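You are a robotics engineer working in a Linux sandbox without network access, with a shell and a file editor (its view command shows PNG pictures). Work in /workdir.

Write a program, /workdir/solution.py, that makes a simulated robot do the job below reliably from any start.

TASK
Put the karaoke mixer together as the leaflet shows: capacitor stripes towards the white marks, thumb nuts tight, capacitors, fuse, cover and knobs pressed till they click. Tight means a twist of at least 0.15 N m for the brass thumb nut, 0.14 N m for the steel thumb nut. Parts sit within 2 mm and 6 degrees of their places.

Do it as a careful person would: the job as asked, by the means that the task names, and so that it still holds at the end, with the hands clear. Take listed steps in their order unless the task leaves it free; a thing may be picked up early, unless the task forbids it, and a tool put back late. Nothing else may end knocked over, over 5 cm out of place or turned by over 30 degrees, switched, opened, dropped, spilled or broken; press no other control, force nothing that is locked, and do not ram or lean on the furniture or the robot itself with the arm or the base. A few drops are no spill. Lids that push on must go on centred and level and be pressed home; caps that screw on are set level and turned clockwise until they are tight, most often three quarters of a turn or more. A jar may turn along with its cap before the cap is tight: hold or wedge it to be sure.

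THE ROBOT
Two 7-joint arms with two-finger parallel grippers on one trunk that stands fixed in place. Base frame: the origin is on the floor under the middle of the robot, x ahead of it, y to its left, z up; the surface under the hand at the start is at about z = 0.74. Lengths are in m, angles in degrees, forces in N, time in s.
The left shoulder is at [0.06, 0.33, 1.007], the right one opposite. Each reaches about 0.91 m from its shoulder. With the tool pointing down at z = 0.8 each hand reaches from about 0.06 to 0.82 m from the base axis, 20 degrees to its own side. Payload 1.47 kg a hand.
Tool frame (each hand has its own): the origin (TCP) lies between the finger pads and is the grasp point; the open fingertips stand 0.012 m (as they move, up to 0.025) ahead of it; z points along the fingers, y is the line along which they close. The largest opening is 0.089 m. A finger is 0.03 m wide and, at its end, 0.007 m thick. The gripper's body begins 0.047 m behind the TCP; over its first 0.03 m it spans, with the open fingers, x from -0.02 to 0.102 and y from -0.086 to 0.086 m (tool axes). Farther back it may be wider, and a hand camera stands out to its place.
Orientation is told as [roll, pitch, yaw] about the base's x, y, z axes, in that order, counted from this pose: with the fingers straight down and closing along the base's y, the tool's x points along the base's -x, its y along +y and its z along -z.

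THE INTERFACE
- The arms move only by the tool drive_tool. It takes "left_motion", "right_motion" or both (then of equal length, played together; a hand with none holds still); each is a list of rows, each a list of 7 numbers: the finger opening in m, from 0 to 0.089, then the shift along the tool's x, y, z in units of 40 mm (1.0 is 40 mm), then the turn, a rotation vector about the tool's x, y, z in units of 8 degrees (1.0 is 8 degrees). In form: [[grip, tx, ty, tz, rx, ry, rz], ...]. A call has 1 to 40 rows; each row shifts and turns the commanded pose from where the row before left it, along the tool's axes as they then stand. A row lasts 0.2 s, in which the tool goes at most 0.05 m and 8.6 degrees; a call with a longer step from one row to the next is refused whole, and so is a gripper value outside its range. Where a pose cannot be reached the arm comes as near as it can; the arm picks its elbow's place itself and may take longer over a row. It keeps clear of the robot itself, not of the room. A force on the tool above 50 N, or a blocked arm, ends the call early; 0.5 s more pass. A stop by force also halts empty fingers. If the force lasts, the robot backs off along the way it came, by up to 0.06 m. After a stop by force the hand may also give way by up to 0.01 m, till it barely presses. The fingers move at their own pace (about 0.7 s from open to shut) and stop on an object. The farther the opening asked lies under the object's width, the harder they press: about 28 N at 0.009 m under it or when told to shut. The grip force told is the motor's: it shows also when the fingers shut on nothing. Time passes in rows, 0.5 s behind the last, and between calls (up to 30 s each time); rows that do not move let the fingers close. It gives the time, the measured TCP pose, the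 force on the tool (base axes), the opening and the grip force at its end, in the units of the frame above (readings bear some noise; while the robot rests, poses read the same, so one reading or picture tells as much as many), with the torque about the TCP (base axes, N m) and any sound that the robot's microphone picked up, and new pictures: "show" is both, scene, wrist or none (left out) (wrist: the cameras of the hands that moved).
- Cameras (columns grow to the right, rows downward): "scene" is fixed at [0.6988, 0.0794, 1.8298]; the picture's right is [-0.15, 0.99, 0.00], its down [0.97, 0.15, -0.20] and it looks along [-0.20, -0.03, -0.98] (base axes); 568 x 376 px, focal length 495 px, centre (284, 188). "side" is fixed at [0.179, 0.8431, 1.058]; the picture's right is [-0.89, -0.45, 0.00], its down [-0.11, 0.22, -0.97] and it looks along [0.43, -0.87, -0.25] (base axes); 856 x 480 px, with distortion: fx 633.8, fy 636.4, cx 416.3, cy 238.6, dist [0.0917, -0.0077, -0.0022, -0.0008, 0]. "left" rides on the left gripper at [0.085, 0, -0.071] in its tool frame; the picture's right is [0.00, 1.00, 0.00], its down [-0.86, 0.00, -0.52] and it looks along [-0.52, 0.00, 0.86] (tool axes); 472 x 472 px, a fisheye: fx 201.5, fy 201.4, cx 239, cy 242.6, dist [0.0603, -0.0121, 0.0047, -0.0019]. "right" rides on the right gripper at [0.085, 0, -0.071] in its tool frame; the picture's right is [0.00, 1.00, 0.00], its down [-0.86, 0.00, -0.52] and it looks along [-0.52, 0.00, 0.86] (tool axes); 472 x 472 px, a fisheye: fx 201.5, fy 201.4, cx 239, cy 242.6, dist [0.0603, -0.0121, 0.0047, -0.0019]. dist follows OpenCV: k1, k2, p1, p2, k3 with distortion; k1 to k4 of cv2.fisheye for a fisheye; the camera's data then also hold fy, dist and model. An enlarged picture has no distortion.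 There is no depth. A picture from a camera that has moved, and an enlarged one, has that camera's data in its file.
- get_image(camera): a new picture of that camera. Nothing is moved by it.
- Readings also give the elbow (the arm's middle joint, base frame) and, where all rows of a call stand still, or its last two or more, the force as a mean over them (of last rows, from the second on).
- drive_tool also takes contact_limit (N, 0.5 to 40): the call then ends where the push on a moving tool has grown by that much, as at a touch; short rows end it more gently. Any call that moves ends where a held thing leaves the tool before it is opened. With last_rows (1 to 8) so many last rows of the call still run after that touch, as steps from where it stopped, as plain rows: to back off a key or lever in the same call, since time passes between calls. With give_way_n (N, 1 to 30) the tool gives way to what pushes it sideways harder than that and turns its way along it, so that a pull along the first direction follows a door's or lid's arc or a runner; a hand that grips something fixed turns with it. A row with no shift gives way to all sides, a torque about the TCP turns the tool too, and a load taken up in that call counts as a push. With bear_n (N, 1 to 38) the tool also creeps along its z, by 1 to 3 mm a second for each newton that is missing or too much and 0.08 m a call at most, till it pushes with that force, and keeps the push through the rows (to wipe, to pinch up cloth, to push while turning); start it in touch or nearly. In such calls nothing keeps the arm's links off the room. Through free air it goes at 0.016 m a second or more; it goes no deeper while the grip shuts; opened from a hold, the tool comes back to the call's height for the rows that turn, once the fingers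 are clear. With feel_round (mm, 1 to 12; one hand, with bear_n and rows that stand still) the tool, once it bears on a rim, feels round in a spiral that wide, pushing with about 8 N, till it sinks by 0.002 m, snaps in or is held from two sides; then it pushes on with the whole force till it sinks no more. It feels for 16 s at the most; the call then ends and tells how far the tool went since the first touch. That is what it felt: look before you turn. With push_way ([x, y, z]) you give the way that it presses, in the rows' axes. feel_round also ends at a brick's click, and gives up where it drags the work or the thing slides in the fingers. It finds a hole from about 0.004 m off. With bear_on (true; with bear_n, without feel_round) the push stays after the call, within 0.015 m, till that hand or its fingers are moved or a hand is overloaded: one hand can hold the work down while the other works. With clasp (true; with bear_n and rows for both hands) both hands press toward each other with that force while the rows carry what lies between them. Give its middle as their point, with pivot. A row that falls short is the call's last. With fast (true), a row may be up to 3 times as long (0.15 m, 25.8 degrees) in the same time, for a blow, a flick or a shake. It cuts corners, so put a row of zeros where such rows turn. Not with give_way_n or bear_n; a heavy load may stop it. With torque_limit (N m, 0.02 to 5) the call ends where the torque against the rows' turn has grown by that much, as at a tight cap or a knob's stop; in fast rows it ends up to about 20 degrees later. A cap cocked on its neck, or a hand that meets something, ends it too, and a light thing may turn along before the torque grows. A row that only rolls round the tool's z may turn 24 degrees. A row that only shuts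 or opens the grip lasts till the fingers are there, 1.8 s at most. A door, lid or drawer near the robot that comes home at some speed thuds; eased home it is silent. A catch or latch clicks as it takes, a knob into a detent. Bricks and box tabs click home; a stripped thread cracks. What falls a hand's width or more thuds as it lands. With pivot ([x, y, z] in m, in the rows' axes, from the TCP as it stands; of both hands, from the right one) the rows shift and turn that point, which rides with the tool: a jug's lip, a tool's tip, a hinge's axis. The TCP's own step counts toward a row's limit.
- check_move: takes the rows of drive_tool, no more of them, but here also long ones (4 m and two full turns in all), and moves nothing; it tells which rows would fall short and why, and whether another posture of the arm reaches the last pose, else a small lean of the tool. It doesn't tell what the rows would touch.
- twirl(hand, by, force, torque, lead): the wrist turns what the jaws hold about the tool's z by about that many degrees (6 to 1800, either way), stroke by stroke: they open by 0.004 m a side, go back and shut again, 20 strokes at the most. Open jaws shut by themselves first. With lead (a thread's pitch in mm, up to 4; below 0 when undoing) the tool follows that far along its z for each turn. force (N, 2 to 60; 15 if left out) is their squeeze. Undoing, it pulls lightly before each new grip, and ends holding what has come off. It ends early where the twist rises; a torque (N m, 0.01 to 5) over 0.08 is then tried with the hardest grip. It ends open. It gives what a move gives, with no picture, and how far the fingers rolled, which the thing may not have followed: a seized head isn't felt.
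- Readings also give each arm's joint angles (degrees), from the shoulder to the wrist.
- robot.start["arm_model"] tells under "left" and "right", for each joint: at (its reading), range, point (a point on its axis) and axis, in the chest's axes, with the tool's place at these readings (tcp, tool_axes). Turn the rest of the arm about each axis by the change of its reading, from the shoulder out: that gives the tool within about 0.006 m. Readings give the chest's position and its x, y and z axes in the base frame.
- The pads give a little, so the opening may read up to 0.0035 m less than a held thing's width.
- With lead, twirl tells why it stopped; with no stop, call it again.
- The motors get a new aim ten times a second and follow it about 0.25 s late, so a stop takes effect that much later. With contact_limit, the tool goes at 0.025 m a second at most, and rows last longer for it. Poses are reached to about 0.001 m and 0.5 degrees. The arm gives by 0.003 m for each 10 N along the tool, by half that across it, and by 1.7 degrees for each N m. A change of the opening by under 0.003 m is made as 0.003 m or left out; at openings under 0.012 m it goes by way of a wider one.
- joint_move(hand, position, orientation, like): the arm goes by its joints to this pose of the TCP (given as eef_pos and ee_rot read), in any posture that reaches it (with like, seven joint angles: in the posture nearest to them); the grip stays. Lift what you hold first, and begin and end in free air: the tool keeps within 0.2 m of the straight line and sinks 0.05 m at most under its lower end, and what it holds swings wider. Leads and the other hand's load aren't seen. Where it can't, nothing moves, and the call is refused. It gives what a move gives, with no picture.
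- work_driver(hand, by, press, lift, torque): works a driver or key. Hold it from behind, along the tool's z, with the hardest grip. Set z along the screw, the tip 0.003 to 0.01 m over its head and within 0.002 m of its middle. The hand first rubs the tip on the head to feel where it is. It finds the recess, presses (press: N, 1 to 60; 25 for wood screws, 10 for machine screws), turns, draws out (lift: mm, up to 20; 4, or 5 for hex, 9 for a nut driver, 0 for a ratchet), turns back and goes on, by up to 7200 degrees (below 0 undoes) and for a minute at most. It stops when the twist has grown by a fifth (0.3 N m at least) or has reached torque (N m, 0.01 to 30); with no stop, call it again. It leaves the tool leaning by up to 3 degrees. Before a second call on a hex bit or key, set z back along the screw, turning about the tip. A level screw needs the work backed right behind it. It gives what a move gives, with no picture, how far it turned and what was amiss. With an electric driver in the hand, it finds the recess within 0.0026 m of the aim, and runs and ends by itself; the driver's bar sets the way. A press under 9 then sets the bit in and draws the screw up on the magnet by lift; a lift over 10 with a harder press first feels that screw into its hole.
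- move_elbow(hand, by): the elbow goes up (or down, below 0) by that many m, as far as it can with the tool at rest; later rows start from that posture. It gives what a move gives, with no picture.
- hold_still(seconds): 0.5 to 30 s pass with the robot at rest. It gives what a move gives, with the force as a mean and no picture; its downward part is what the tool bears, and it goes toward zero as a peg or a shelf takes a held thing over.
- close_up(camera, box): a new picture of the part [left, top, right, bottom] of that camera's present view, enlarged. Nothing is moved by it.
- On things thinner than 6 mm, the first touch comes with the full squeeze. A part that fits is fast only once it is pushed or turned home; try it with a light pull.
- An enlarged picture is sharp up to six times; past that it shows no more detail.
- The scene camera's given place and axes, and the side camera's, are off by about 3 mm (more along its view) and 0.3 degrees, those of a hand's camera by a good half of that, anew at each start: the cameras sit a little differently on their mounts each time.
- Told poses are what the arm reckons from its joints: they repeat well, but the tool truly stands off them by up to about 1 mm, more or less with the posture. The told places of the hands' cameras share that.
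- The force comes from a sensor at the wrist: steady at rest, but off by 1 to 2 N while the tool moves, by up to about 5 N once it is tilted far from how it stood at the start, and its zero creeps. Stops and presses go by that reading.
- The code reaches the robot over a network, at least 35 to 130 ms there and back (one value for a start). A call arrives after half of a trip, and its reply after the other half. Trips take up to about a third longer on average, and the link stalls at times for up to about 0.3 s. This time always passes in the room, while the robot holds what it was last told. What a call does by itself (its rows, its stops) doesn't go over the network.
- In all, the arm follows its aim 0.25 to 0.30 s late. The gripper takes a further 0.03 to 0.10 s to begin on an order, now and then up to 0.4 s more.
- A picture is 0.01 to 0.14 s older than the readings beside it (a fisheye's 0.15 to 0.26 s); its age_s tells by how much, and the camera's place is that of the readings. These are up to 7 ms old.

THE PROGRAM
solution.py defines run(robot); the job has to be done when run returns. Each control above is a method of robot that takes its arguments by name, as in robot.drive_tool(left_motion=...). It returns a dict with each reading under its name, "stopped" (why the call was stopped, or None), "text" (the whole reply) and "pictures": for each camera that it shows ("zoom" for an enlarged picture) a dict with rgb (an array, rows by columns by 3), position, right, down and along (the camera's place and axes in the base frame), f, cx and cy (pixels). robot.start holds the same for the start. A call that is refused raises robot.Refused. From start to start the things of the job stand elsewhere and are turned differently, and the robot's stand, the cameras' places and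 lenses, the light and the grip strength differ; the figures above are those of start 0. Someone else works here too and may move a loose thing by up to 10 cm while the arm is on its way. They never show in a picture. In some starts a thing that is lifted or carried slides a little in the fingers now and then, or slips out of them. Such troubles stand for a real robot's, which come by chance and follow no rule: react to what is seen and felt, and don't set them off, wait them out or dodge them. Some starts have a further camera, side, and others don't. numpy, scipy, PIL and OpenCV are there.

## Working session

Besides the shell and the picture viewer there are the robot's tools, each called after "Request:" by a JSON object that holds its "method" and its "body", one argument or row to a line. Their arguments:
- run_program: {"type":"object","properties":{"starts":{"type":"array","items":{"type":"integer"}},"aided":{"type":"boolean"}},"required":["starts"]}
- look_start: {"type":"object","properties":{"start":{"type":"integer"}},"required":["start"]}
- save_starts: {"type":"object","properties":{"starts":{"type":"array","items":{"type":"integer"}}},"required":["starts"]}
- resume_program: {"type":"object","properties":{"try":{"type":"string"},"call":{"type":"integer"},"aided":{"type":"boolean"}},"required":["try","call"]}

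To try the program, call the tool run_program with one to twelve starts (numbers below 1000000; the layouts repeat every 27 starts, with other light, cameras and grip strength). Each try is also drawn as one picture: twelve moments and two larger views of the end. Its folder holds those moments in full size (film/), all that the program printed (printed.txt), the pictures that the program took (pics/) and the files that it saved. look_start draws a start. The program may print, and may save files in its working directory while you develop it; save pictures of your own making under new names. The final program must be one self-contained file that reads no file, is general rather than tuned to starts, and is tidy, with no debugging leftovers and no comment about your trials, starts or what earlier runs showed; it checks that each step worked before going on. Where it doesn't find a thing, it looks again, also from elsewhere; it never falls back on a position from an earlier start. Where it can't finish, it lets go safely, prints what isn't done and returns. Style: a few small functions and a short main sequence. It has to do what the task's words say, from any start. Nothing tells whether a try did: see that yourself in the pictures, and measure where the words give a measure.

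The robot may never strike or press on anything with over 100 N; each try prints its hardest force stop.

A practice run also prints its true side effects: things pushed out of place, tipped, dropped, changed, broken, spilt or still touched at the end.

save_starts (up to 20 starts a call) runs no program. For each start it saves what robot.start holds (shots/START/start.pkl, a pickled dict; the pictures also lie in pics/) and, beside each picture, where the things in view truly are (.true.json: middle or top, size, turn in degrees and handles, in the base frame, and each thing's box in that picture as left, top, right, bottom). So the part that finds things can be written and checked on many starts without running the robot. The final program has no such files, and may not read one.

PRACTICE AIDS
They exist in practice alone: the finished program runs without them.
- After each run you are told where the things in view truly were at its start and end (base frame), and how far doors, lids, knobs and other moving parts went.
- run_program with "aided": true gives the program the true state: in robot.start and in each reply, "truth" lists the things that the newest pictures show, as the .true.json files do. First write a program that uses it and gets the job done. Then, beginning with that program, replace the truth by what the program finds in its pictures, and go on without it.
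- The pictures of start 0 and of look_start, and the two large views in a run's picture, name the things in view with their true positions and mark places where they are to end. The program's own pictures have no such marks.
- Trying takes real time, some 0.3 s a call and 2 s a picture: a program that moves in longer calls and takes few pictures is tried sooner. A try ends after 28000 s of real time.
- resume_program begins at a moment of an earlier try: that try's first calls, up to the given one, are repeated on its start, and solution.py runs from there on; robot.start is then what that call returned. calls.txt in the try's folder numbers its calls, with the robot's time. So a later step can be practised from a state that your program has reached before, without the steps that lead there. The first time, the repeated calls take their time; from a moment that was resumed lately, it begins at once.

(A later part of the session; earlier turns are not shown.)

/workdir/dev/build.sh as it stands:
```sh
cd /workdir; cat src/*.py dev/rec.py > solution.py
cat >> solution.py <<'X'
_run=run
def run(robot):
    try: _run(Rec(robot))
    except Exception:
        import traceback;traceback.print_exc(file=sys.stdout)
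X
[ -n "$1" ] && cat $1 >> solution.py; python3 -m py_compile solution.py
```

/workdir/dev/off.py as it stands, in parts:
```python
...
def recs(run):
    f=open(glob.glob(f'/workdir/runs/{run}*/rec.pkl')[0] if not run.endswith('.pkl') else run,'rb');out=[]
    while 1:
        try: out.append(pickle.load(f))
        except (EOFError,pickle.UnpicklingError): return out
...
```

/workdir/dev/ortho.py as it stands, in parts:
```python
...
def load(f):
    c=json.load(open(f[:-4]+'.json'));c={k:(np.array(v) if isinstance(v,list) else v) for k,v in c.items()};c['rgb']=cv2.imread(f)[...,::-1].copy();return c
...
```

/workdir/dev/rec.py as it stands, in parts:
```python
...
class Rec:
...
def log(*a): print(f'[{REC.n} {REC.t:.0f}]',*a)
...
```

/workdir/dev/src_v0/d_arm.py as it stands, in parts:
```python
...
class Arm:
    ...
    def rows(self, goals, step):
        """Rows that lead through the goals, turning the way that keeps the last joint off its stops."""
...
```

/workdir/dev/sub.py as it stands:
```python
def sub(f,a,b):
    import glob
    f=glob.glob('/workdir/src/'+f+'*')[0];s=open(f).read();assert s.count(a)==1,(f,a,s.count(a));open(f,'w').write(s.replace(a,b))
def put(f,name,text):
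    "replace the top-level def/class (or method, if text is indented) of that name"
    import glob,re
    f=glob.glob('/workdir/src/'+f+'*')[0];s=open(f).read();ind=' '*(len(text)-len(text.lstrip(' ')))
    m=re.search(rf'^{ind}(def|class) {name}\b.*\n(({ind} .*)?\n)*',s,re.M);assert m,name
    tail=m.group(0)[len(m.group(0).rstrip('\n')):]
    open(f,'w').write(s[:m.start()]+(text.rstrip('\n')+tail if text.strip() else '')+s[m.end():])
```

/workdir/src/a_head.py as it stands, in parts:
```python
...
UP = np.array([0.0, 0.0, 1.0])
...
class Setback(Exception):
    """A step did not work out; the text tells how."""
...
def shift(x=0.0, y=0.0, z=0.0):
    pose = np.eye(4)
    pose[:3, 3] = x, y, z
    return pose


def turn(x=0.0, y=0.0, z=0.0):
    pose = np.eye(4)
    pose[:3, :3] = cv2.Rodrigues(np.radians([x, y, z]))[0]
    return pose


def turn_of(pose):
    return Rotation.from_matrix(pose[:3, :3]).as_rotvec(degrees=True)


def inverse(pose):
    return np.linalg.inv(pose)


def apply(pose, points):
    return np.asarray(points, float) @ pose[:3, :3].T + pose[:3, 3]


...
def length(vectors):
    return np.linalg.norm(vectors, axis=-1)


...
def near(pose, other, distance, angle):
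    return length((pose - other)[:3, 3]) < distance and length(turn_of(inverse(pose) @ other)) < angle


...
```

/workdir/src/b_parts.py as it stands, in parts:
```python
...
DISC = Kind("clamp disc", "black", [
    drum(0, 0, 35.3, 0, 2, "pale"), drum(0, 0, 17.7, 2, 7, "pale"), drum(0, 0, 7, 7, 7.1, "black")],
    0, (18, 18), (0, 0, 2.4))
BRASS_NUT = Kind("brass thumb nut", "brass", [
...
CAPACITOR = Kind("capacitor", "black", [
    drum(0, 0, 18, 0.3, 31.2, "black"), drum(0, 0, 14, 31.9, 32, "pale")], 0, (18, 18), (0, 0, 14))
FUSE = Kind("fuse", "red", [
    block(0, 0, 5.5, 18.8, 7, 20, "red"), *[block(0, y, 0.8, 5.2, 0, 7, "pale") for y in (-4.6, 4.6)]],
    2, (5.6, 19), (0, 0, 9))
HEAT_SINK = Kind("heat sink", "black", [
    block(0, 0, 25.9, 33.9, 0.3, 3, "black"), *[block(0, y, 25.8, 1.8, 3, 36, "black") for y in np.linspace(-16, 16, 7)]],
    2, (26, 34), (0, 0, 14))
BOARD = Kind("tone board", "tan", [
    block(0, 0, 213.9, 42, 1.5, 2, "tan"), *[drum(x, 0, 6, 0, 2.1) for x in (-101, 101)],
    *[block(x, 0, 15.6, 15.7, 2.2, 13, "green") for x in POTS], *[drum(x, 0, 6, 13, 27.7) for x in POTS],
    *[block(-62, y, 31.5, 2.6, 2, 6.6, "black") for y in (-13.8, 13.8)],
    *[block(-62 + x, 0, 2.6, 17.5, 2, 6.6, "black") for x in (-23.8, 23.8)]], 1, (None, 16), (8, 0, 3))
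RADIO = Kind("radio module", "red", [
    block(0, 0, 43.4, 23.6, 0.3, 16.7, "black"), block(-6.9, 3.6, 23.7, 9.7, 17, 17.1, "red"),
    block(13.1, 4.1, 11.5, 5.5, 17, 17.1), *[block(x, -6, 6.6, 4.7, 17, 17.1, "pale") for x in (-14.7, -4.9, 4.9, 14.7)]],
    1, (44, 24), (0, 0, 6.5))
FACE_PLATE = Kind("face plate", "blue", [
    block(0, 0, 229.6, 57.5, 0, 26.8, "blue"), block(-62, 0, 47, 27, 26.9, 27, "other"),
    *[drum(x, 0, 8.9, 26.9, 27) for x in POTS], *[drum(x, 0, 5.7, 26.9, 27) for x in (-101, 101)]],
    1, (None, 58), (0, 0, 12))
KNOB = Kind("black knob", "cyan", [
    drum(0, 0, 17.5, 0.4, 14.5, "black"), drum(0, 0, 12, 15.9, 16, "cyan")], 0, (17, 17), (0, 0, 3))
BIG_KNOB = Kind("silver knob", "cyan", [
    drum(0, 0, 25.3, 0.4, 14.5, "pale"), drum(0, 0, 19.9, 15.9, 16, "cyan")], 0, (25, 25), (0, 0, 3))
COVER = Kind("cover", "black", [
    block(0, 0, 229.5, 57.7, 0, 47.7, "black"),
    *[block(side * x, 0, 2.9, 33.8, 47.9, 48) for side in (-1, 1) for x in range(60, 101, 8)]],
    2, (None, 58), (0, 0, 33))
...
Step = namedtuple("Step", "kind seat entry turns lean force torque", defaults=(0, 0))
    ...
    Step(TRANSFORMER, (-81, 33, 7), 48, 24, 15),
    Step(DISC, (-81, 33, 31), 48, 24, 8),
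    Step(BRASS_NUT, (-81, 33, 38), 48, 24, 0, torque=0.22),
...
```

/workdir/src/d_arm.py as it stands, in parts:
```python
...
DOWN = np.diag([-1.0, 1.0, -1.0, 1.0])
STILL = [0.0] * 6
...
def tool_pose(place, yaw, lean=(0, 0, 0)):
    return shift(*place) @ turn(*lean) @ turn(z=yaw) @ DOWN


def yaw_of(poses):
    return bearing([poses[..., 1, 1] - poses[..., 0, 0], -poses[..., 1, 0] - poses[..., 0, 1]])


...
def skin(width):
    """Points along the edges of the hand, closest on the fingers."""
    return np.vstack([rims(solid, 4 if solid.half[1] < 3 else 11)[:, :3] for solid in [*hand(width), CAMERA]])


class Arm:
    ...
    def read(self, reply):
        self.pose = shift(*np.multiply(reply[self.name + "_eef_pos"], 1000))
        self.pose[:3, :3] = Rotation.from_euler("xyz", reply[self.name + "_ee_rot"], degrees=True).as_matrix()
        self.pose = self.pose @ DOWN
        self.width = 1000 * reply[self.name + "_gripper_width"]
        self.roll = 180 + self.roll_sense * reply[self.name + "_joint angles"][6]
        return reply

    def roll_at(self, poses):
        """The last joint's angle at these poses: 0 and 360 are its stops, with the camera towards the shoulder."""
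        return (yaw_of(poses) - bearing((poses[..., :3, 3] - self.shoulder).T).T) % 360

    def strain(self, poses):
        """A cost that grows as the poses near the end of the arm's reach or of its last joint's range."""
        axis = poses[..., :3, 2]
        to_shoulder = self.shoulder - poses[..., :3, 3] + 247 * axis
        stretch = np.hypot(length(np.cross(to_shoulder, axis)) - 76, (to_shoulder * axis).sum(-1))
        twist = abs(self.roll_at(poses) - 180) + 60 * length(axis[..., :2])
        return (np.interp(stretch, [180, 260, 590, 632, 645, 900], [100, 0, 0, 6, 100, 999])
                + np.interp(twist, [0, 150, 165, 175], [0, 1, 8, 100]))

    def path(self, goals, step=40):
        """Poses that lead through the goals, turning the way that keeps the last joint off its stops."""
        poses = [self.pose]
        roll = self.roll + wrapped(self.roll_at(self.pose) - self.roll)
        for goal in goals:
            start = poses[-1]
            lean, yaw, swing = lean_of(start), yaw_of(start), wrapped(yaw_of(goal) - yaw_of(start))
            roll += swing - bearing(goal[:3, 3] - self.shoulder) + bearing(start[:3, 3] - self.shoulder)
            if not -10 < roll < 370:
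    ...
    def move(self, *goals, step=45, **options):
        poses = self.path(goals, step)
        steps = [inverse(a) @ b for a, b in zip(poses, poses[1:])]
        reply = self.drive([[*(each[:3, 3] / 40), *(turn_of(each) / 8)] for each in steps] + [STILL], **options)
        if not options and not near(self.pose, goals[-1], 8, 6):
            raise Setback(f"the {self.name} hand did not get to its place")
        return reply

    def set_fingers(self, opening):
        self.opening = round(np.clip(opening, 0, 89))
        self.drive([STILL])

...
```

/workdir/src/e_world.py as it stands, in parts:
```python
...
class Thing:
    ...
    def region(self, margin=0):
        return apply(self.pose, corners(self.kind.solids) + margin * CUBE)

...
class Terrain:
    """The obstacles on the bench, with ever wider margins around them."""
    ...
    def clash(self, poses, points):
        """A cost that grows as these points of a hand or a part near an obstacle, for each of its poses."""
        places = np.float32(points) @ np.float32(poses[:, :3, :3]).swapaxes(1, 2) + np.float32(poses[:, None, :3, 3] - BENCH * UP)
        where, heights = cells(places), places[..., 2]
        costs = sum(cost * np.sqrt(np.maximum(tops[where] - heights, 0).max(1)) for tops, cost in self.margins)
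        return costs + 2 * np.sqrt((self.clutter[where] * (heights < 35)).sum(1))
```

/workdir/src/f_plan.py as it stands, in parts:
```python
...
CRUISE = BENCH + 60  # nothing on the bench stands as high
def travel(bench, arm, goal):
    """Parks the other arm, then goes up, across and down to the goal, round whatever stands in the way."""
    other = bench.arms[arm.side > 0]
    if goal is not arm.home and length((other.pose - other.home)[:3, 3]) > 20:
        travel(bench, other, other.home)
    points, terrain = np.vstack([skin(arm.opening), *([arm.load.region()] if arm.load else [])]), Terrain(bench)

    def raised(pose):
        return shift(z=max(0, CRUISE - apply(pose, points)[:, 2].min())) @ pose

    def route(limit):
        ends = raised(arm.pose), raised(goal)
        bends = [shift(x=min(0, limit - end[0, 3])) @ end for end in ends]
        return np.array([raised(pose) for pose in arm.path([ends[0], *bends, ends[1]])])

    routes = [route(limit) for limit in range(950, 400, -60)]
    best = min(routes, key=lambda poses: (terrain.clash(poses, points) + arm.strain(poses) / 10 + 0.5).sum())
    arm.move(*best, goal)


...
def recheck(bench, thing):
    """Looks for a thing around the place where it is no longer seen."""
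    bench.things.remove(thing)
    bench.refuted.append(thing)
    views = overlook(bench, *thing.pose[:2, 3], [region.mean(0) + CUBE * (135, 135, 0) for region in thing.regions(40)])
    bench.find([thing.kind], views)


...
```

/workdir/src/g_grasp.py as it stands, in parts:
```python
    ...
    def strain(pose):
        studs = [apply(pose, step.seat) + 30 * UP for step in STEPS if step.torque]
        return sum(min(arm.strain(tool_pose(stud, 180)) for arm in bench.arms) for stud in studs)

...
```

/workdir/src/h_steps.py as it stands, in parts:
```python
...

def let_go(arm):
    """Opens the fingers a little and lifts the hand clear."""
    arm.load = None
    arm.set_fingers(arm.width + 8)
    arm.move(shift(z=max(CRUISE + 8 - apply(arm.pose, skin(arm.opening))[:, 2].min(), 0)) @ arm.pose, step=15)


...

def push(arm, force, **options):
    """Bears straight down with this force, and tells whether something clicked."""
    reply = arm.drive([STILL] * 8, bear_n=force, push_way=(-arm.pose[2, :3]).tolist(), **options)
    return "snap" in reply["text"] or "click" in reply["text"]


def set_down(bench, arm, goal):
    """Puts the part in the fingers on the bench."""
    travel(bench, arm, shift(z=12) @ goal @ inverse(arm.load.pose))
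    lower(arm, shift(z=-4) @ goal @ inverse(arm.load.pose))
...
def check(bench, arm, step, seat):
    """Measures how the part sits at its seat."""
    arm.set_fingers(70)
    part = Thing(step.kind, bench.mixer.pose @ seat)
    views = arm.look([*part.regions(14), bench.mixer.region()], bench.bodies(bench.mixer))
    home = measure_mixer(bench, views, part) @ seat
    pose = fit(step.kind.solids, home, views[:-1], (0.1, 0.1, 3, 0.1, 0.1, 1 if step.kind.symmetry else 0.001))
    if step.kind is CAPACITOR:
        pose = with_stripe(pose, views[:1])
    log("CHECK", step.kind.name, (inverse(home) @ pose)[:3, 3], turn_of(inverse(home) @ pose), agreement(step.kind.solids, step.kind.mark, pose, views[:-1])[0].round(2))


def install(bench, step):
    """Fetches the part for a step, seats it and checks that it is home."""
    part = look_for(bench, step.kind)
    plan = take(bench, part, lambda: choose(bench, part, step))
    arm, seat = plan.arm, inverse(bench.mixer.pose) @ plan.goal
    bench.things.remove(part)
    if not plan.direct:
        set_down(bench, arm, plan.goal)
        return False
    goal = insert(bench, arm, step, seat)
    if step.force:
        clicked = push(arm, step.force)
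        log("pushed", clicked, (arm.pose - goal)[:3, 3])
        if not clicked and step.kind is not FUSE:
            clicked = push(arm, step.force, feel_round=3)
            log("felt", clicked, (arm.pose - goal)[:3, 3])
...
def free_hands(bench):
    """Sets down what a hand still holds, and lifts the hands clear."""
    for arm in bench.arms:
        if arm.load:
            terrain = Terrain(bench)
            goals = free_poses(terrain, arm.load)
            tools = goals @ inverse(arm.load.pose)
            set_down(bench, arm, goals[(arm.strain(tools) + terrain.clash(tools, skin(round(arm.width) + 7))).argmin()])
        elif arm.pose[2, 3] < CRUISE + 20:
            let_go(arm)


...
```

```bash
cd /workdir; grep -v found runs/015_start0/log.txt | cut -c1-170; grep -h "SETBACK\|Error\|Refused\|missing" runs/015_start1*/log.txt | cut -c1-170; grep -B3 -m2 SETBACK runs/015_start117/log.txt | cut -c1-250
```

```text
[35 67] calibrated right [ 0.3  0.6 -0.3] [-0.1 -0.  -0. ] [536.8   3.3 740. ] [0.73, 0.74, 0.61]
[45 82] calibrated left [-0.2  2.4 -2.4] [-0.1 -0.1 -0. ] [537.1   2.9 740. ] [0.72, 0.76, 0.66]
[45 82] missing [] 
[45 82] ===== transformer 
[45 82] plan left 0.6 direct yaw 150 151 lean [ 0. -0.] 57
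[48 101] inspect transformer 0.67 [-0.7 -0.1  0. ] 0.0
[48 101] plan left 0.1 direct yaw 150 151 lean [0. 0.] 57
[50 104] at pick [0.3 0.1 0. ]
[51 105] gripped 47.6 48
[55 109] in hand [ 0.7 -0.  -0. ] [0. 0. 0.] 0.59 47.6
[55 109] mixer 0.62 [-0.1 -0.1 -0. ] 0.1 [-0.4 -0.2 -0.9]
[57 113] lowered [-0.2 -0.1  0.8]
[63 118] mixer 0.62 [ 0.1 -0.  -0. ] -0.0 [-0.2  0.1 -0.5]
[63 118] CHECK transformer [-0.  -0.1  1.9] [0. 0. 0.] 0.66
[63 118] ===== clamp disc 
[63 118] plan left 3.8 direct yaw 135 151 lean [-2.8 -2.8] 27
[66 122] inspect clamp disc 0.8 [-0.4 -0.7  0. ] -0.0
[66 122] plan left 3.2 direct yaw 135 151 lean [-2.8 -2.8] 27
[68 125] at pick [-0.2 -0.3 -0.5]
[69 126] gripped 6.4 18
[69 126] SETBACK the fingers did not close on it
[71 129] ===== clamp disc 
[71 129] plan left 3.2 direct yaw 135 151 lean [-2.8 -2.8] 27
[74 131] inspect clamp disc 0.26 [ 1.4 -3.2 -0. ] 0.0
[77 135] SETBACK the clamp disc is not where it was seen
[77 135] ===== clamp disc 
[77 135] plan left 8.1 direct yaw 45 151 lean [ 5.7 -5.7] 27
[80 139] inspect clamp disc 0.7 [ 0.1 -0.6  0. ] 0.0
[80 139] plan left 7.2 direct yaw 45 151 lean [ 5.7 -5.7] 27
[82 142] at pick [-0.2  0.8  0.4]
[83 143] gripped 17.9 18
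[87 148] in hand [-0.2 -0.   0. ] [ 0.  0. -0.] 0.69 17.9
[87 148] mixer 0.56 [-0.1  0.2 -0. ] 0.0 [-0.2  0.  -0.4]
[89 152] lowered [0.7 0.2 0.5]
[95 156] mixer 0.58 [-0.1 -0.1 -0. ] -0.0 [-0.3  0.1 -0.6]
[95 156] CHECK clamp disc [ 0.2 -0.2  0.1] [ 0. -0. -0.] 0.45
[95 156] ===== brass thumb nut 
[95 156] plan left 4.0 direct yaw -120 151 lean [-0.  0.] 34
[98 162] inspect brass thumb nut 0.88 [ 0.2 -1.  -0. ] -0.0
[98 162] plan left 3.0 direct yaw -120 151 lean [0. 0.] 34
[100 165] at pick [-0.5 -0.1 -0. ]
[101 166] gripped 24.8 25
[105 171] in hand [-0.3  0.  -0. ] [0. 0. 0.] 0.77 24.8
[105 171] mixer 0.6 [ 0.3 -0.3 -0. ] -0.1 [-0.2  0.  -0.4]
[107 174] lowered [ 0.1 -0.1  6.4]
[108 214]    > twirl fingers rolled: 720.0|strokes: 5
[108 214] twirled [ 0.1 -0.1  4.7] -29.0 151.0 15.800000000000011 37.5
[110 264]    > twirl fingers rolled: 720.0|strokes: 5
[110 264] twirled [ 0.6 -0.7 -0.1] -29.0 151.0 17.19999999999999 37.5
[112 314]    > twirl fingers rolled: 720.0|strokes: 5
[112 314] twirled [-1.1 -0.1  0.5] -29.0 151.0 17.599999999999994 37.5
[114 336]    > twirl fingers rolled: 1.0|strokes: 2|stopped: the twist at the wrist rose to the torque asked for
[114 336] twirled [ 0.1 -0.5  1.9] 133.0 151.0 164.1 37.5
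[120 340] mixer 0.68 [-0.2  0.  -0. ] 0.1 [-0.1  0.1 -0.4]
[120 340] CHECK brass thumb nut [ 0.  -0.   0.4] [ 0. -0.  0.] 0.77
[120 340] ===== capacitor 
[120 340] plan right 1.7 direct yaw 102 -104 lean [-0. -0.] 27
[124 351] inspect capacitor 0.87 [-0.6 -0.  -0. ] 2.0
[124 351] plan right 0.8 direct yaw 104 -104 lean [0. 0.] 27
[126 354] at pick [-0.2  0.2 -0.1]
[127 355] gripped 17.7 18
[131 361] in hand [-0.5 -0.   0. ] [-0. -0.  0.] 0.64 17.7
[131 361] mixer 0.65 [-0.5 -0.1  0. ] 0.3 [0.  0.1 0.2]
[133 364] lowered [ 0.3 -0.5  7.2]
[134 366]    > drive_tool heard: snap
[134 366] pushed True [ 0.9  1.1 -3.5]
[136 369] SETBACK the right hand did not get to its place
[138 372] ===== capacitor 
[138 372] plan right 1.4 direct yaw -175 -88 lean [ 0. -0.] 27
[141 375] inspect capacitor 0.78 [-0.8 -0.8 -0. ] 2.0
[141 375] plan right 0.4 direct yaw -173 -88 lean [ 0. -0.] 27
[143 379] at pick [ 0.1 -0.5 -0.7]
[144 380] gripped 17.9 18
[145 384] SETBACK the right hand did not get to its place
[146 385]    > drive_tool right hand out of reach, approached as far as the arm can: row 3 (row 3: joint 1 at its end (1 is at the shoul
Traceback (most recent call last):
  File "solution.py", line 1158, in run
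    if install(bench, bench.todo[0]):
       ~~~~~~~^^^^^^^^^^^^^^^^^^^^^^
  File "solution.py", line 1098, in install
    goal = insert(bench, arm, step, seat)
  File "solution.py", line 1055, in insert
    travel(bench, arm, shift(z=gap + 8) @ bench.mixer.pose @ seat @ inverse(arm.load.pose))
    ~~~~~~^^^^^^^^^^^^^^^^^^^^^^^^^^^^^^^^^^^^^^^^^^^^^^^^^^^^^^^^^^^^^^^^^^^^^^^^^^^^^^^^^
  File "solution.py", line 804, in travel
    arm.move(*best, goal)
    ~~~~~~~~^^^^^^^^^^^^^
  File "solution.py", line 630, in move
    raise Setback(f"the {self.name} hand did not get to its place")
<run_path>.Setback: the right hand did not get to its place

During handling of the above exception, another exception occurred:

Traceback (most recent call last):
  File "solution.py", line 1192, in run
    try: _run(Rec(robot))
         ~~~~^^^^^^^^^^^^
  File "solution.py", line 1162, in run
    free_hands(bench)
    ~~~~~~~~~~^^^^^^^
  File "solution.py", line 1144, in free_hands
    set_down(bench, arm, goals[(arm.strain(tools) + terrain.clash(tools, skin(round(arm.width) + 7))).argmin()])
    ~~~~~~~~^^^^^^^^^^^^^^^^^^^^^^^^^^^^^^^^^^^^^^^^^^^^^^^^^^^^^^^^^^^^^^^^^^^^^^^^^^^^^^^^^^^^^^^^^^^^^^^^^^^^
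  File "solution.py", line 1046, in set_down
    travel(bench, arm, shift(z=12) @ goal @ inverse(arm.load.pose))
    ~~~~~~^^^^^^^^^^^^^^^^^^^^^^^^^^^^^^^^^^^^^^^^^^^^^^^^^^^^^^^^^
  File "solution.py", line 804, in travel
    arm.move(*best, goal)
    ~~~~~~~~^^^^^^^^^^^^^
  File "solution.py", line 630, in move
    raise Setback(f"the {self.name} hand did not get to its place")
<run_path>.Setback: the right hand did not get to its place
[45 82] missing [] 
[132 379] SETBACK the right hand did not get to its place
[141 391] SETBACK the right hand did not get to its place
[45 83] missing [] 
[113 200] SETBACK it is not in the fingers
[172 423] SETBACK the right hand did not get to its place
[183 438] SETBACK the right hand did not get to its place
[194 453] SETBACK the right hand did not get to its place
[205 469] SETBACK the right hand did not get to its place
[216 484] SETBACK the right hand did not get to its place
[227 499] SETBACK the right hand did not get to its place
[45 87] missing [] 
[146 426] SETBACK the right hand did not get to its place
[155 441] SETBACK the right hand did not get to its place
[111 197] at pick [ 0.6  0.8 -0.4]
[112 199] gripped 23.6 25
[113 200]    > drive_tool stopped in row 4 (left hand): the held thing left the tool; the commanded pose is now the measured one
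[113 200] SETBACK it is not in the fingers
--
[170 418] at pick [-0.4  0.   0.7]
[171 419] gripped 17.7 18
[172 423]    > drive_tool right hand out of reach, approached as far as the arm can: row 12 (row 12: joint 1 at its end (1 is at the sho
[172 423] SETBACK the right hand did not get to its place
```

```bash
cd /workdir && cat > dev/calls.py <<'E'
exec(open('/workdir/dev/off.py').read())
R=recs(sys.argv[1]);a,b=int(sys.argv[2]),int(sys.argv[3])
for i,(n,k,r) in list(enumerate(R))[a:b+1]:
    if n in('close_up','hold_still'):continue
    h=k.get('hand') or ('left' if 'left_motion' in k else 'right');m=k.get(h+'_motion',[[0]*7])
    print(i,n[:5],h[0],len(m),round(m[0][0]*1e3),{x:y for x,y in k.items() if 'motion' not in x and x not in('push_way','hand')} or '',r['time_s'],np.multiply(r[h+'_eef_pos'],1e3),r[h+'_ee_rot'],round(r[h+'_gripper_width']*1e3,1),r[h+'_finger_force'],*([np.int32(r[h+'_joint angles'])] if 'j' in sys.argv[4:] else [r[h+'_force']]))
E
python3 dev/calls.py 015_start0 131 138; python3 dev/calls.py 015_start0 0 146 j | grep " r " | awk 'NR<9||NR%3==0' ; python3 dev/calls.py 015_start0 0 146 j | grep " l " | awk 'NR%6==0'; python3 dev/calls.py 015_start117 109 114; sed -n '/111 197/,/SETBACK the right/p' runs/015_start117/log.txt | head -14 | cut -c1-150
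```

```text
132 drive r 3 7  362.8 [568.7  29.8 800.9] [-0.2, -0.1, -103.3] 17.7 24.2 [-0.8, -0.3, -0.4]
133 drive r 2 7 {'contact_limit': 4} 363.9 [569.1  29.4 797.6] [-0.2, -0.1, -103.3] 17.7 24.5 [-0.5, -0.6, 0.3]
134 drive r 8 7 {'bear_n': 26} 366.1 [569.7  31.  786.9] [0.0, 0.2, -103.2] 17.7 24.7 [-6.5, -6.5, 22.6]
135 drive r 1 26  367.9 [569.6  30.9 787.2] [0.0, 0.2, -103.2] 25.5 0.0 [-0.5, -0.3, -0.2]
136 drive r 5 26  369.4 [568.4  29.4 816.9] [0.2, -0.2, -103.2] 25.5 0.0 [-0.9, -0.1, -0.5]
137 drive r 1 34  370.4 [568.4  29.4 816.9] [0.2, -0.2, -103.2] 33.6 0.0 [-1.0, 0.0, -0.3]
138 drive r 3 34  371.6 [569.4  29.4 831.6] [0.2, -0.2, -103.2] 33.6 0.1 [-0.7, -0.5, -0.4]
0 start r 1 0  0.0 [ 420.9 -191.9 1034.7] [0.0, 0.0, 0.0] 88.8 0.0 [  80  -29  -48  123  -22   78 -139]
1 drive r 8 89  2.3 [ 399.7 -419.9  949.5] [0.0, -0.1, -45.0] 88.8 0.0 [  50  -41  -55  139  -35   71 -119]
15 drive r 9 89  18.7 [ 640.2 -559.7 1059.5] [0.0, 15.2, -89.9] 88.8 0.1 [ 141  -56 -125   24  -30  112 -102]
19 drive r 6 89  21.8 [ 640.5 -384.6 1060.2] [-0.2, 15.0, -90.1] 88.8 0.1 [ 127  -41 -110   69  -23   91  -80]
23 drive r 6 89  24.9 [ 640.5 -210.4 1059.9] [0.1, 14.9, -90.0] 88.8 0.0 [ 140  -39 -108   74  -23   83  -64]
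27 drive r 13 89  59.3 [496.1   4.  849.9] [0.3, 0.2, -12.7] 88.8 0.0 [ 161  -48 -109  104  -49   65  -98]
30 drive r 9 89  62.8 [496.4   4.5 940. ] [0.2, -0.1, -72.6] 88.8 0.0 [ 162  -34 -111   99  -33   70  -47]
33 drive r 9 89  66.3 [496.4   3.  851.2] [0.1, -0.3, -132.6] 88.8 0.1 [ 166  -39 -119  104  -39   60   15]
36 drive r 13 89  71.1 [ 400.3 -421.2  948.1] [0.1, 0.3, -45.0] 88.8 0.1 [  69  -65  -62  136  -53   89 -103]
126 drive r 2 27 {'contact_limit': 4} 353.9 [ 483.  -381.3  779.6] [0.0, 0.1, 104.0] 26.9 0.2 [ 114  -22 -123  136  -32   35   92]
132 drive r 3 7  362.8 [568.7  29.8 800.9] [-0.2, -0.1, -103.3] 17.7 24.2 [ 173  -62 -115   83  -58   71  -12]
135 drive r 1 26  367.9 [569.6  30.9 787.2] [0.0, 0.2, -103.2] 25.5 0.0 [ 173  -63 -117   83  -58   68  -11]
138 drive r 3 34  371.6 [569.4  29.4 831.6] [0.2, -0.2, -103.2] 33.6 0.1 [ 172  -59 -114   83  -55   73  -12]
143 drive r 2 27 {'contact_limit': 4} 378.7 [ 544.5 -267.2  780.2] [-0.1, 0.2, -172.8] 26.9 0.0 [ 127  -41 -117  120  -50   49   34]
146 drive r 9 7  384.9 [539.3  79.7 825.6] [-0.2, -0.4, -99.4] 17.9 26.4 [175 -79 -91  78 -79  90  -6]
40 drive l 9 89  77.9 [496.2   3.2 940.1] [-0.3, -0.1, 73.2] 88.8 0.0 [ 64  17 -31 102   9  62 -76]
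52 drive l 8 37  107.5 [568.8  83.8 831.5] [0.0, -0.1, 151.3] 47.6 27.8 [ 60  33 -39 102  26  53 -19]
64 drive l 10 66  120.9 [730.8 361.2 827.5] [-0.1, 4.0, 135.1] 66.0 0.0 [ 17  51 -32  72  31  62 -63]
72 drive l 2 66  130.1 [731.  361.1 827.8] [0.2, 4.0, 135.0] 65.5 0.0 [ 16  51 -32  71  31  63 -63]
84 drive l 19 7  147.5 [568.8  83.9 826.7] [0.1, -7.9, 151.4] 17.9 25.5 [ 58  40 -41  92  27  65 -20]
96 drive l 16 66  160.6 [742.2 274.6 826.2] [0.0, 0.0, -120.0] 66.5 0.0 [ 29  62 -49  59  44  74  46]
107 drive l 2 14 {'contact_limit': 4} 173.8 [568.1  84.3 811. ] [0.0, 0.1, 151.2] 24.8 26.3 [ 61  36 -41 103  30  51 -22]
113 drive l 2 34 {'contact_limit': 4} 315.5 [568.1  84.2 806.1] [-0.4, 0.0, -29.2] 33.6 0.0 [ -10   37   42  103  -31   51 -163]
110 drive l 5 34  196.1 [721.9 395.4 779.1] [-0.1, -0.3, 165.1] 34.1 0.1 [-0.3, -0.2, 0.2]
111 drive l 2 34 {'contact_limit': 4} 197.4 [722.6 394.5 767.3] [0.0, 0.1, 164.7] 34.1 0.1 [-0.4, -0.3, 0.1]
112 drive l 1 14  198.7 [722.7 394.7 767.4] [-0.1, 0.1, 164.7] 23.6 24.9 [-0.5, 0.0, 0.1]
113 drive l 12 14  200.4 [717.9 324.1 827.2] [0.0, 0.1, 163.0] 13.9 0.1 [-0.3, -0.4, 0.1]
114 drive l 14 89  204.1 [ 639.7  559.7 1060.2] [-0.1, 15.0, 90.1] 88.7 0.1 [-0.3, -1.1, 0.0]
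[111 197] at pick [ 0.6  0.8 -0.4]
[112 199] gripped 23.6 25
[113 200]    > drive_tool stopped in row 4 (left hand): the held thing left the tool; the commanded pose is now the measured one
[113 200] SETBACK it is not in the fingers
[113 200] ===== brass thumb nut 
[138 224] found brass thumb nut 0.78 [719.5 400.9 740. ] 0
[138 224] plan left 4.1 direct yaw 45 158 lean [0. 0.] 34
[142 231] inspect brass thumb nut 0.82 [0.1 1.  0. ] 0.0
[142 231] plan left 4.1 direct yaw 45 158 lean [-0. -0.] 34
[144 234] at pick [ 0.1  0.5 -0.4]
[145 236] gripped 23.9 25
[149 241] in hand [-1.2  0.  -0. ] [ 0. -0. -0.] 0.69 23.9
[149 241] mixer 0.59 [ 0.3 -0.3 -0. ] -0.1 [-0.1 -0.1 -0.2]
[151 244] lowered [0.2 0.1 6.1]
```

```bash
cd /workdir && cat > /tmp/x.py <<'E'
def run(robot):
    robot=Rec(robot);arms=[Arm(robot,n) for n in('left','right')]
    def J(a):return np.int32(robot.last[a.name+'_joint angles'])
    def home(a):
        s=a.side
        try:a.read(robot.joint_move(hand=a.name,position=[.45,.5*s,1.0],orientation=[0,0,90*s],like=[70*s,25,-50*s,110,20*s,80,-110*s]));log('home',J(a))
        except robot.Refused as e:log('refused',str(e)[:300])
    def go(a,tag,*P):
        try:a.move(*P);log(tag,J(a),round(a.roll),round(a.roll_at(P[-1])),round(a.strain(P[-1])))
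        except Setback:log(tag,'FAIL',J(a),round(a.strain(P[-1])))
    for a in arms:log('start',J(a));home(a)
    for a in arms:
        s=a.side
        for p,y in(((410,330,820),180),((410,0,820),100),((560,-120,820),-120),((400,540,820),-60),((720,450,820),90),((450,500,1000),90)):go(a,p,tool_pose(np.multiply(p,(1,s,1)),y*s))
    for p in((500,-160),(620,-400)):
        for y in(-60,-90,-120,-150,180,150,120,90,60):
            P=shift(*p,830)@turn(z=y)@turn(y=62)@DOWN;go(a,(p,y),tool_pose((*p,850),y),P);go(a,'  back',tool_pose((*p,850),y))
E
sh dev/build.sh /tmp/x.py
```

```text
(no output)
```

Request:
{"method": "run_program", "body": {
  "starts": [117],
  "aided": true
}}

```text
start 117: the program ran to its end; ended at 160 s after 50 calls; force stops 0; side effects: none; picture: runs/016_start117/film.png
truly, at the start (base frame, m): mixer chassis middle [0.696, -0.031, 0.764], turned -90.0 degrees; ring transformer middle [0.696, 0.188, 0.752], turned 11.0 degrees; clamp disc middle [0.83, 0.296, 0.743], turned 124.0 degrees; black heat sink middle [0.607, -0.239, 0.758], turned -161.0 degrees; brown tone board middle [0.622, 0.264, 0.754], turned -89.0 degrees; radio module middle [0.753, -0.4, 0.748], turned 137.0 degrees; blue face plate middle [0.81, 0.12, 0.753], turned -90.0 degrees; brass thumb nut middle [0.724, 0.396, 0.745], turned 135.0 degrees; blue capacitor middle [0.65, -0.353, 0.756], turned -61.0 degrees; blue capacitor middle [0.707, -0.187, 0.756], turned 134.0 degrees; red fuse middle [0.687, -0.284, 0.743], turned 73.0 degrees; steel thumb nut middle [0.565, 0.311, 0.745], turned -128.0 degrees; steel thumb nut middle [0.732, 0.453, 0.745], turned 64.0 degrees; black knob middle [0.694, -0.236, 0.748], turned 26.0 degrees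; black knob middle [0.56, 0.088, 0.748], turned 59.0 degrees; black knob middle [0.598, -0.02, 0.748], turned -98.0 degrees
truly, at the end (base frame, m): mixer chassis middle [0.696, -0.031, 0.764], turned -90.0 degrees; ring transformer middle [0.696, 0.188, 0.752], turned 11.0 degrees; clamp disc middle [0.83, 0.296, 0.743], turned 124.0 degrees; black heat sink middle [0.607, -0.239, 0.758], turned -161.0 degrees; brown tone board middle [0.622, 0.264, 0.754], turned -89.0 degrees; radio module middle [0.753, -0.4, 0.748], turned 137.0 degrees; blue face plate middle [0.81, 0.12, 0.753], turned -90.0 degrees; brass thumb nut middle [0.724, 0.396, 0.745], turned 135.0 degrees; blue capacitor middle [0.65, -0.353, 0.756], turned -61.0 degrees; blue capacitor middle [0.707, -0.187, 0.756], turned 134.0 degrees; red fuse middle [0.687, -0.284, 0.743], turned 73.0 degrees; steel thumb nut middle [0.565, 0.311, 0.745], turned -128.0 degrees; steel thumb nut middle [0.732, 0.453, 0.745], turned 64.0 degrees; black knob middle [0.694, -0.236, 0.748], turned 26.0 degrees; black knob middle [0.56, 0.088, 0.748], turned 59.0 degrees; black knob middle [0.598, -0.02, 0.748], turned -98.0 degrees
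```

```bash
cd /workdir; cat runs/016*/log.txt | sed 's/^\[[0-9 ]*\]//; s/  */ /g; s/drive_tool right hand out of reach, approached as far as the arm can//' | tr '\n' ';' | cut -c1-5000
```

```text
 start [ 37 -21 -15 124 -6 76 -155]; home [ 25 -13 -44 121 -10 68 -104]; start [ 116 -41 -89 100 -41 82 -146]; home [ 83 -76 -60 115 -64 109 -63]; (410, 330, 820) [ 19 -7 -20 152 -5 34 3] 183 180 0; (410, 0, 820) [ 43 14 0 125 0 40 -36] 143 143 0; (560, -120, 820) [ 54 52 -20 66 17 64 93] 273 282 2; (400, 540, 820) [ 36 3 -67 142 6 35 83] 264 268 1; (720, 450, 820) [ -6 49 -7 68 6 62 -103] 77 80 2; (450, 500, 1000) [ -7 -10 -14 122 -3 67 -110] 69 66 1; (410, 330, 820) [ 85 -69 -81 145 -71 77 50] 130 180 0; (410, 0, 820) [151 -69 -91 119 -72 79 8] 171 217 0; > : row 13 (row 13: joint 1 at its end (1 is at the sho; (560, -120, 820) FAIL [175 -80 -91 81 -79 89 101] 2; (400, 540, 820) [ 64 -81 -82 135 -78 89 139] 40 92 1; (720, 450, 820) [133 -84 -88 64 -85 94 -72] 252 280 2; (450, 500, 1000) [ 84 -79 -59 115 -65 111 -61] 242 294 1; ((500, -160), -60) [ 117 -101 -91 104 -40 80 -83] 263 279 2; back [126 -61 -89 121 -65 75 -55] 236 279 1; ((500, -160), -90) [ 98 -100 -100 129 -53 47 -62] 243 249 1; back [127 -54 -92 121 -59 70 -28] 208 249 0; ((500, -160), -120) [ 99 -81 -115 139 -105 5 1] 179 219 1; back [127 -48 -95 121 -55 65 0] 181 219 0; ((500, -160), -150) [ 101 -68 -104 149 -168 34 95] 85 189 15; back [ 129 -38 -101 122 -45 58 23] 157 189 0; ((500, -160), 180) [ 143 -14 -115 151 -138 50 151] 28 159 18; back [ 134 -26 -110 124 -32 51 44] 136 159 0; ((500, -160), 150) [ 165 -27 -120 139 -102 77 148] 32 129 1; back [127 -44 -97 122 -51 62 86] 93 129 0; ((500, -160), 120) [ 175 -46 -120 116 -85 105 153] 27 99 1; back [126 -60 -90 120 -64 75 123] 56 99 1; ((500, -160), 90) [175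 -80 -98 87 -92 142 166] 14 69 8; back [133 -98 -72 118 -88 109 160] 20 69 1; > : row 10 (row 10: joint 1, 7 at its end (1 is at the ; ((500, -160), 60) FAIL [ 175 -53 -126 82 -47 108 175] 103; back [ 131 -30 -105 123 -37 53 168] 12 39 1; > : row 37 (row 37: the arm is stretched; short by 0.00; ((620, -400), -60) FAIL [ 148 -89 -96 19 -37 123 -118] 266; back [115 -70 -92 97 -70 84 -88] 269 307 1; ((620, -400), -90) [ 107 -100 -87 81 -39 83 -85] 266 277 1; back [115 -67 -95 98 -67 81 -59] 239 277 1; ((620, -400), -120) [ 87 -102 -96 112 -53 46 -61] 242 247 1; back [ 116 -59 -101 98 -60 75 -31] 212 247 0; ((620, -400), -150) [ 88 -81 -113 122 -99 3 3] 176 217 1; back [ 117 -55 -105 99 -56 71 -3] 183 217 0; ((620, -400), 180) [ 91 -66 -107 131 -163 33 99] 80 187 0; back [ 120 -47 -113 100 -47 65 22] 158 187 0; ((620, -400), 150) [ 134 -26 -134 133 -135 49 142] 38 157 1; back [ 124 -41 -121 101 -39 60 48] 132 157 0; ((620, -400), 120) [ 152 -34 -138 120 -101 73 140] 40 127 1; back [ 122 -44 -117 100 -43 62 79] 100 127 0; ((620, -400), 90) [ 163 -50 -138 94 -83 99 143] 37 97 1; back [ 120 -49 -111 99 -49 67 113] 67 97 1; ((620, -400), 60) [ 174 -69 -141 53 -72 120 144] 36 67 20; back [ 118 -52 -108 99 -53 69 145] 35 67 1;
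```

```bash
cd /workdir && python3 - <<'E'
exec(open('dev/sub.py').read())
sub('b','0, (18, 18), (0, 0, 2.4))','0, (18, 18), (0, 0, 0.3))')
sub('b','Step(DISC, (-81, 33, 31), 48, 24, 8)','Step(DISC, (-81, 33, 31), 48, 24, 15)')
put('d','strain','''    def strain(self, poses):
        """A cost that grows as the poses near the end of the reach, the last joint's stops or a straight wrist."""
        axis = poses[..., :3, 2]
        way = poses[..., :3, 3] - 247 * axis - self.shoulder
        stretch = np.hypot(length(np.cross(way, axis)) - 76, (way * axis).sum(-1))
        twist = abs(self.roll_at(poses) - 180) + 40 * length(axis[..., :2])
        outward = (way * axis)[..., :2].sum(-1) / length(way[..., :2])
        return (np.interp(stretch, [180, 260, 590, 632, 645, 900], [100, 0, 0, 6, 100, 999])
                + np.interp(twist, [0, 145, 163, 173], [0, 1, 8, 100]) + np.interp(outward, [0.66, 0.78], [0, 100]))

    def raise_elbow(self):
        """Lifts an elbow that has swung aside, as the joints would soon run out of range with it there."""
        way = self.pose[:3, 3] - 247 * self.pose[:3, 2] - self.shoulder
        if abs(np.cross(way, self.elbow - self.shoulder)[2]) > 50 * length(way[:2]):
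            self.read(self.robot.move_elbow(hand=self.name, by=0.2))
            log("elbow", REC.last[self.name + "_joint angles"], self.elbow)
''')
sub('d','''        self.roll = 180''','''        self.elbow = np.multiply(reply[self.name + "_elbow"], 1000)
        self.roll = 180''')
put('d','drive','''    def holds(self):
        return self.width > self.opening + 3

    def drive(self, rows, **options):
        for first in range(0, len(rows), 40):
            motion = [[float(value) for value in (self.opening / 1000, *row)] for row in rows[first:first + 40]]
            reply = self.read(self.robot.drive_tool(**{self.name + "_motion": motion}, **options))
            if self.load and not self.holds():
                raise Setback(f"the {self.load.kind.name} left the fingers")
            if reply["stopped"]:
                break
        return reply
''')
put('d','move','''    def follow(self, *goals, step=45, **options):
        poses = self.path(goals, step)
        steps = [inverse(a) @ b for a, b in zip(poses, poses[1:])]
        return self.drive([[*(each[:3, 3] / 40), *(turn_of(each) / 8)] for each in steps] + [STILL], **options)

    def move(self, *goals, step=45):
        """Goes through the goals in free air, and makes sure that it arrives."""
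        stopped = self.follow(*goals, step=step)["stopped"]
        if not stopped and near(self.pose, goals[-1], 25, 10) and not near(self.pose, goals[-1], 4, 3):
            self.follow(goals[-1])
        if not near(self.pose, goals[-1], 4, 3):
            raise Setback(f"the {self.name} hand did not get to its place")
''')
sub('f','''    points, terrain =''','''    arm.raise_elbow()
    points, terrain =''')
s=open('src/h_steps.py').read()
import re
s=re.sub(r'arm\.move\((.*contact_limit)',r'arm.follow(\1',s)
open('src/h_steps.py','w').write(s)
put('h','push','''def push(arm, force, **options):
    """Bears straight down with this force and eases off again; tells whether something clicked."""
    down = (-arm.pose[2, :3]).tolist()
    text = arm.drive([STILL] * 10, bear_n=force, push_way=down, **options)["text"]
    log("bore", arm.pose[:3, 3], REC.last[arm.name + "_force"])
    text += arm.drive([STILL] * 4, bear_n=1, push_way=down)["text"]
    log("eased", arm.pose[:3, 3], REC.last[arm.name + "_force"])
    return "snap" in text or "click" in text
''')
sub('h','arm.follow(tool_pose(goal[:3, 3] + 1.5 * UP, yaw_of(arm.pose)), contact_limit=4)','arm.move(shift(z=1.5) @ goal)')
sub('h','''    bench.things.remove(part)
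''','''    bench.things.remove(part)
    lift(arm)
''')
put('h','let_go','''def let_go(arm):
    arm.load = None
    arm.set_fingers(arm.width + 8)
    lift(arm)
''')
put('f','travel','''def raised(pose, points):
    return shift(z=max(0, CRUISE - apply(pose, points)[:, 2].min())) @ pose


def lift(arm):
    if apply(arm.pose, arm.bulk())[:, 2].min() < CRUISE - 3:
        arm.move(raised(arm.pose, arm.bulk()), step=15)


def travel(bench, arm, goal):
    """Parks the other arm, then goes up, across and down to the goal, round whatever stands in the way."""
    def route(limit):
        bends = [shift(x=min(0, limit - end[0, 3])) @ end for end in (arm.pose, goal)]
        return np.array([raised(pose, points) for pose in arm.path([*bends, goal])])

    other = bench.arms[arm.side > 0]
    if goal is not arm.home and not near(other.pose, other.home, 20, 20):
        travel(bench, other, other.home)
    lift(arm)
    arm.raise_elbow()
    points, terrain = arm.bulk(), Terrain(bench)
    routes = [route(limit) for limit in range(950, 400, -60)]
    arm.move(*min(routes, key=lambda poses: (terrain.clash(poses, points) + arm.strain(poses) / 10 + 0.5).sum())[1:], goal)
''')
sub('d','''    def holds(self):''','''    def bulk(self):
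        """Points on the hand and on what it holds, in the tool's frame."""
        return np.vstack([skin(round(max(self.width, self.opening))), *([self.load.region()] if self.load else [])])

    def holds(self):''')
sub('h','''        if arm.load:
            terrain''','''        if arm.load and not arm.holds():
            lost, arm.load = Thing(arm.load.kind, arm.pose @ arm.load.pose), None
            bench.things.append(lost)
            recheck(bench, lost)
        elif arm.load:
            terrain''')
sub('h','''        elif arm.pose[2, 3] < CRUISE + 20:
            let_go(arm)''','''        elif arm.pose[2, 3] < CRUISE + 10:
            let_go(arm)''')
sub('h','''    arm.set_fingers(70)
''','''    arm.opening = 66
    arm.move(shift(z=10) @ arm.pose)
''')
E
cat > /tmp/x.py <<'E'
import os
_n=int(os.getcwd().split('start')[-1])
_keep=[(CAPACITOR,FUSE,HEAT_SINK,COVER),(BOARD,RADIO,FACE_PLATE,BIG_KNOB,KNOB)][_n%2]
_inst=install
def install(bench,step):
    if step.kind in _keep: return _inst(bench,step)
    bench.todo.append(step) if any(s.kind in _keep for s in bench.todo) else None
    return True
_log=log
def log(*a):
    if not(a[0]=='=====' and a[1] not in [k.name for k in _keep]):_log(*a)
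E
sh dev/build.sh /tmp/x.py
```

```text
(no output)
```

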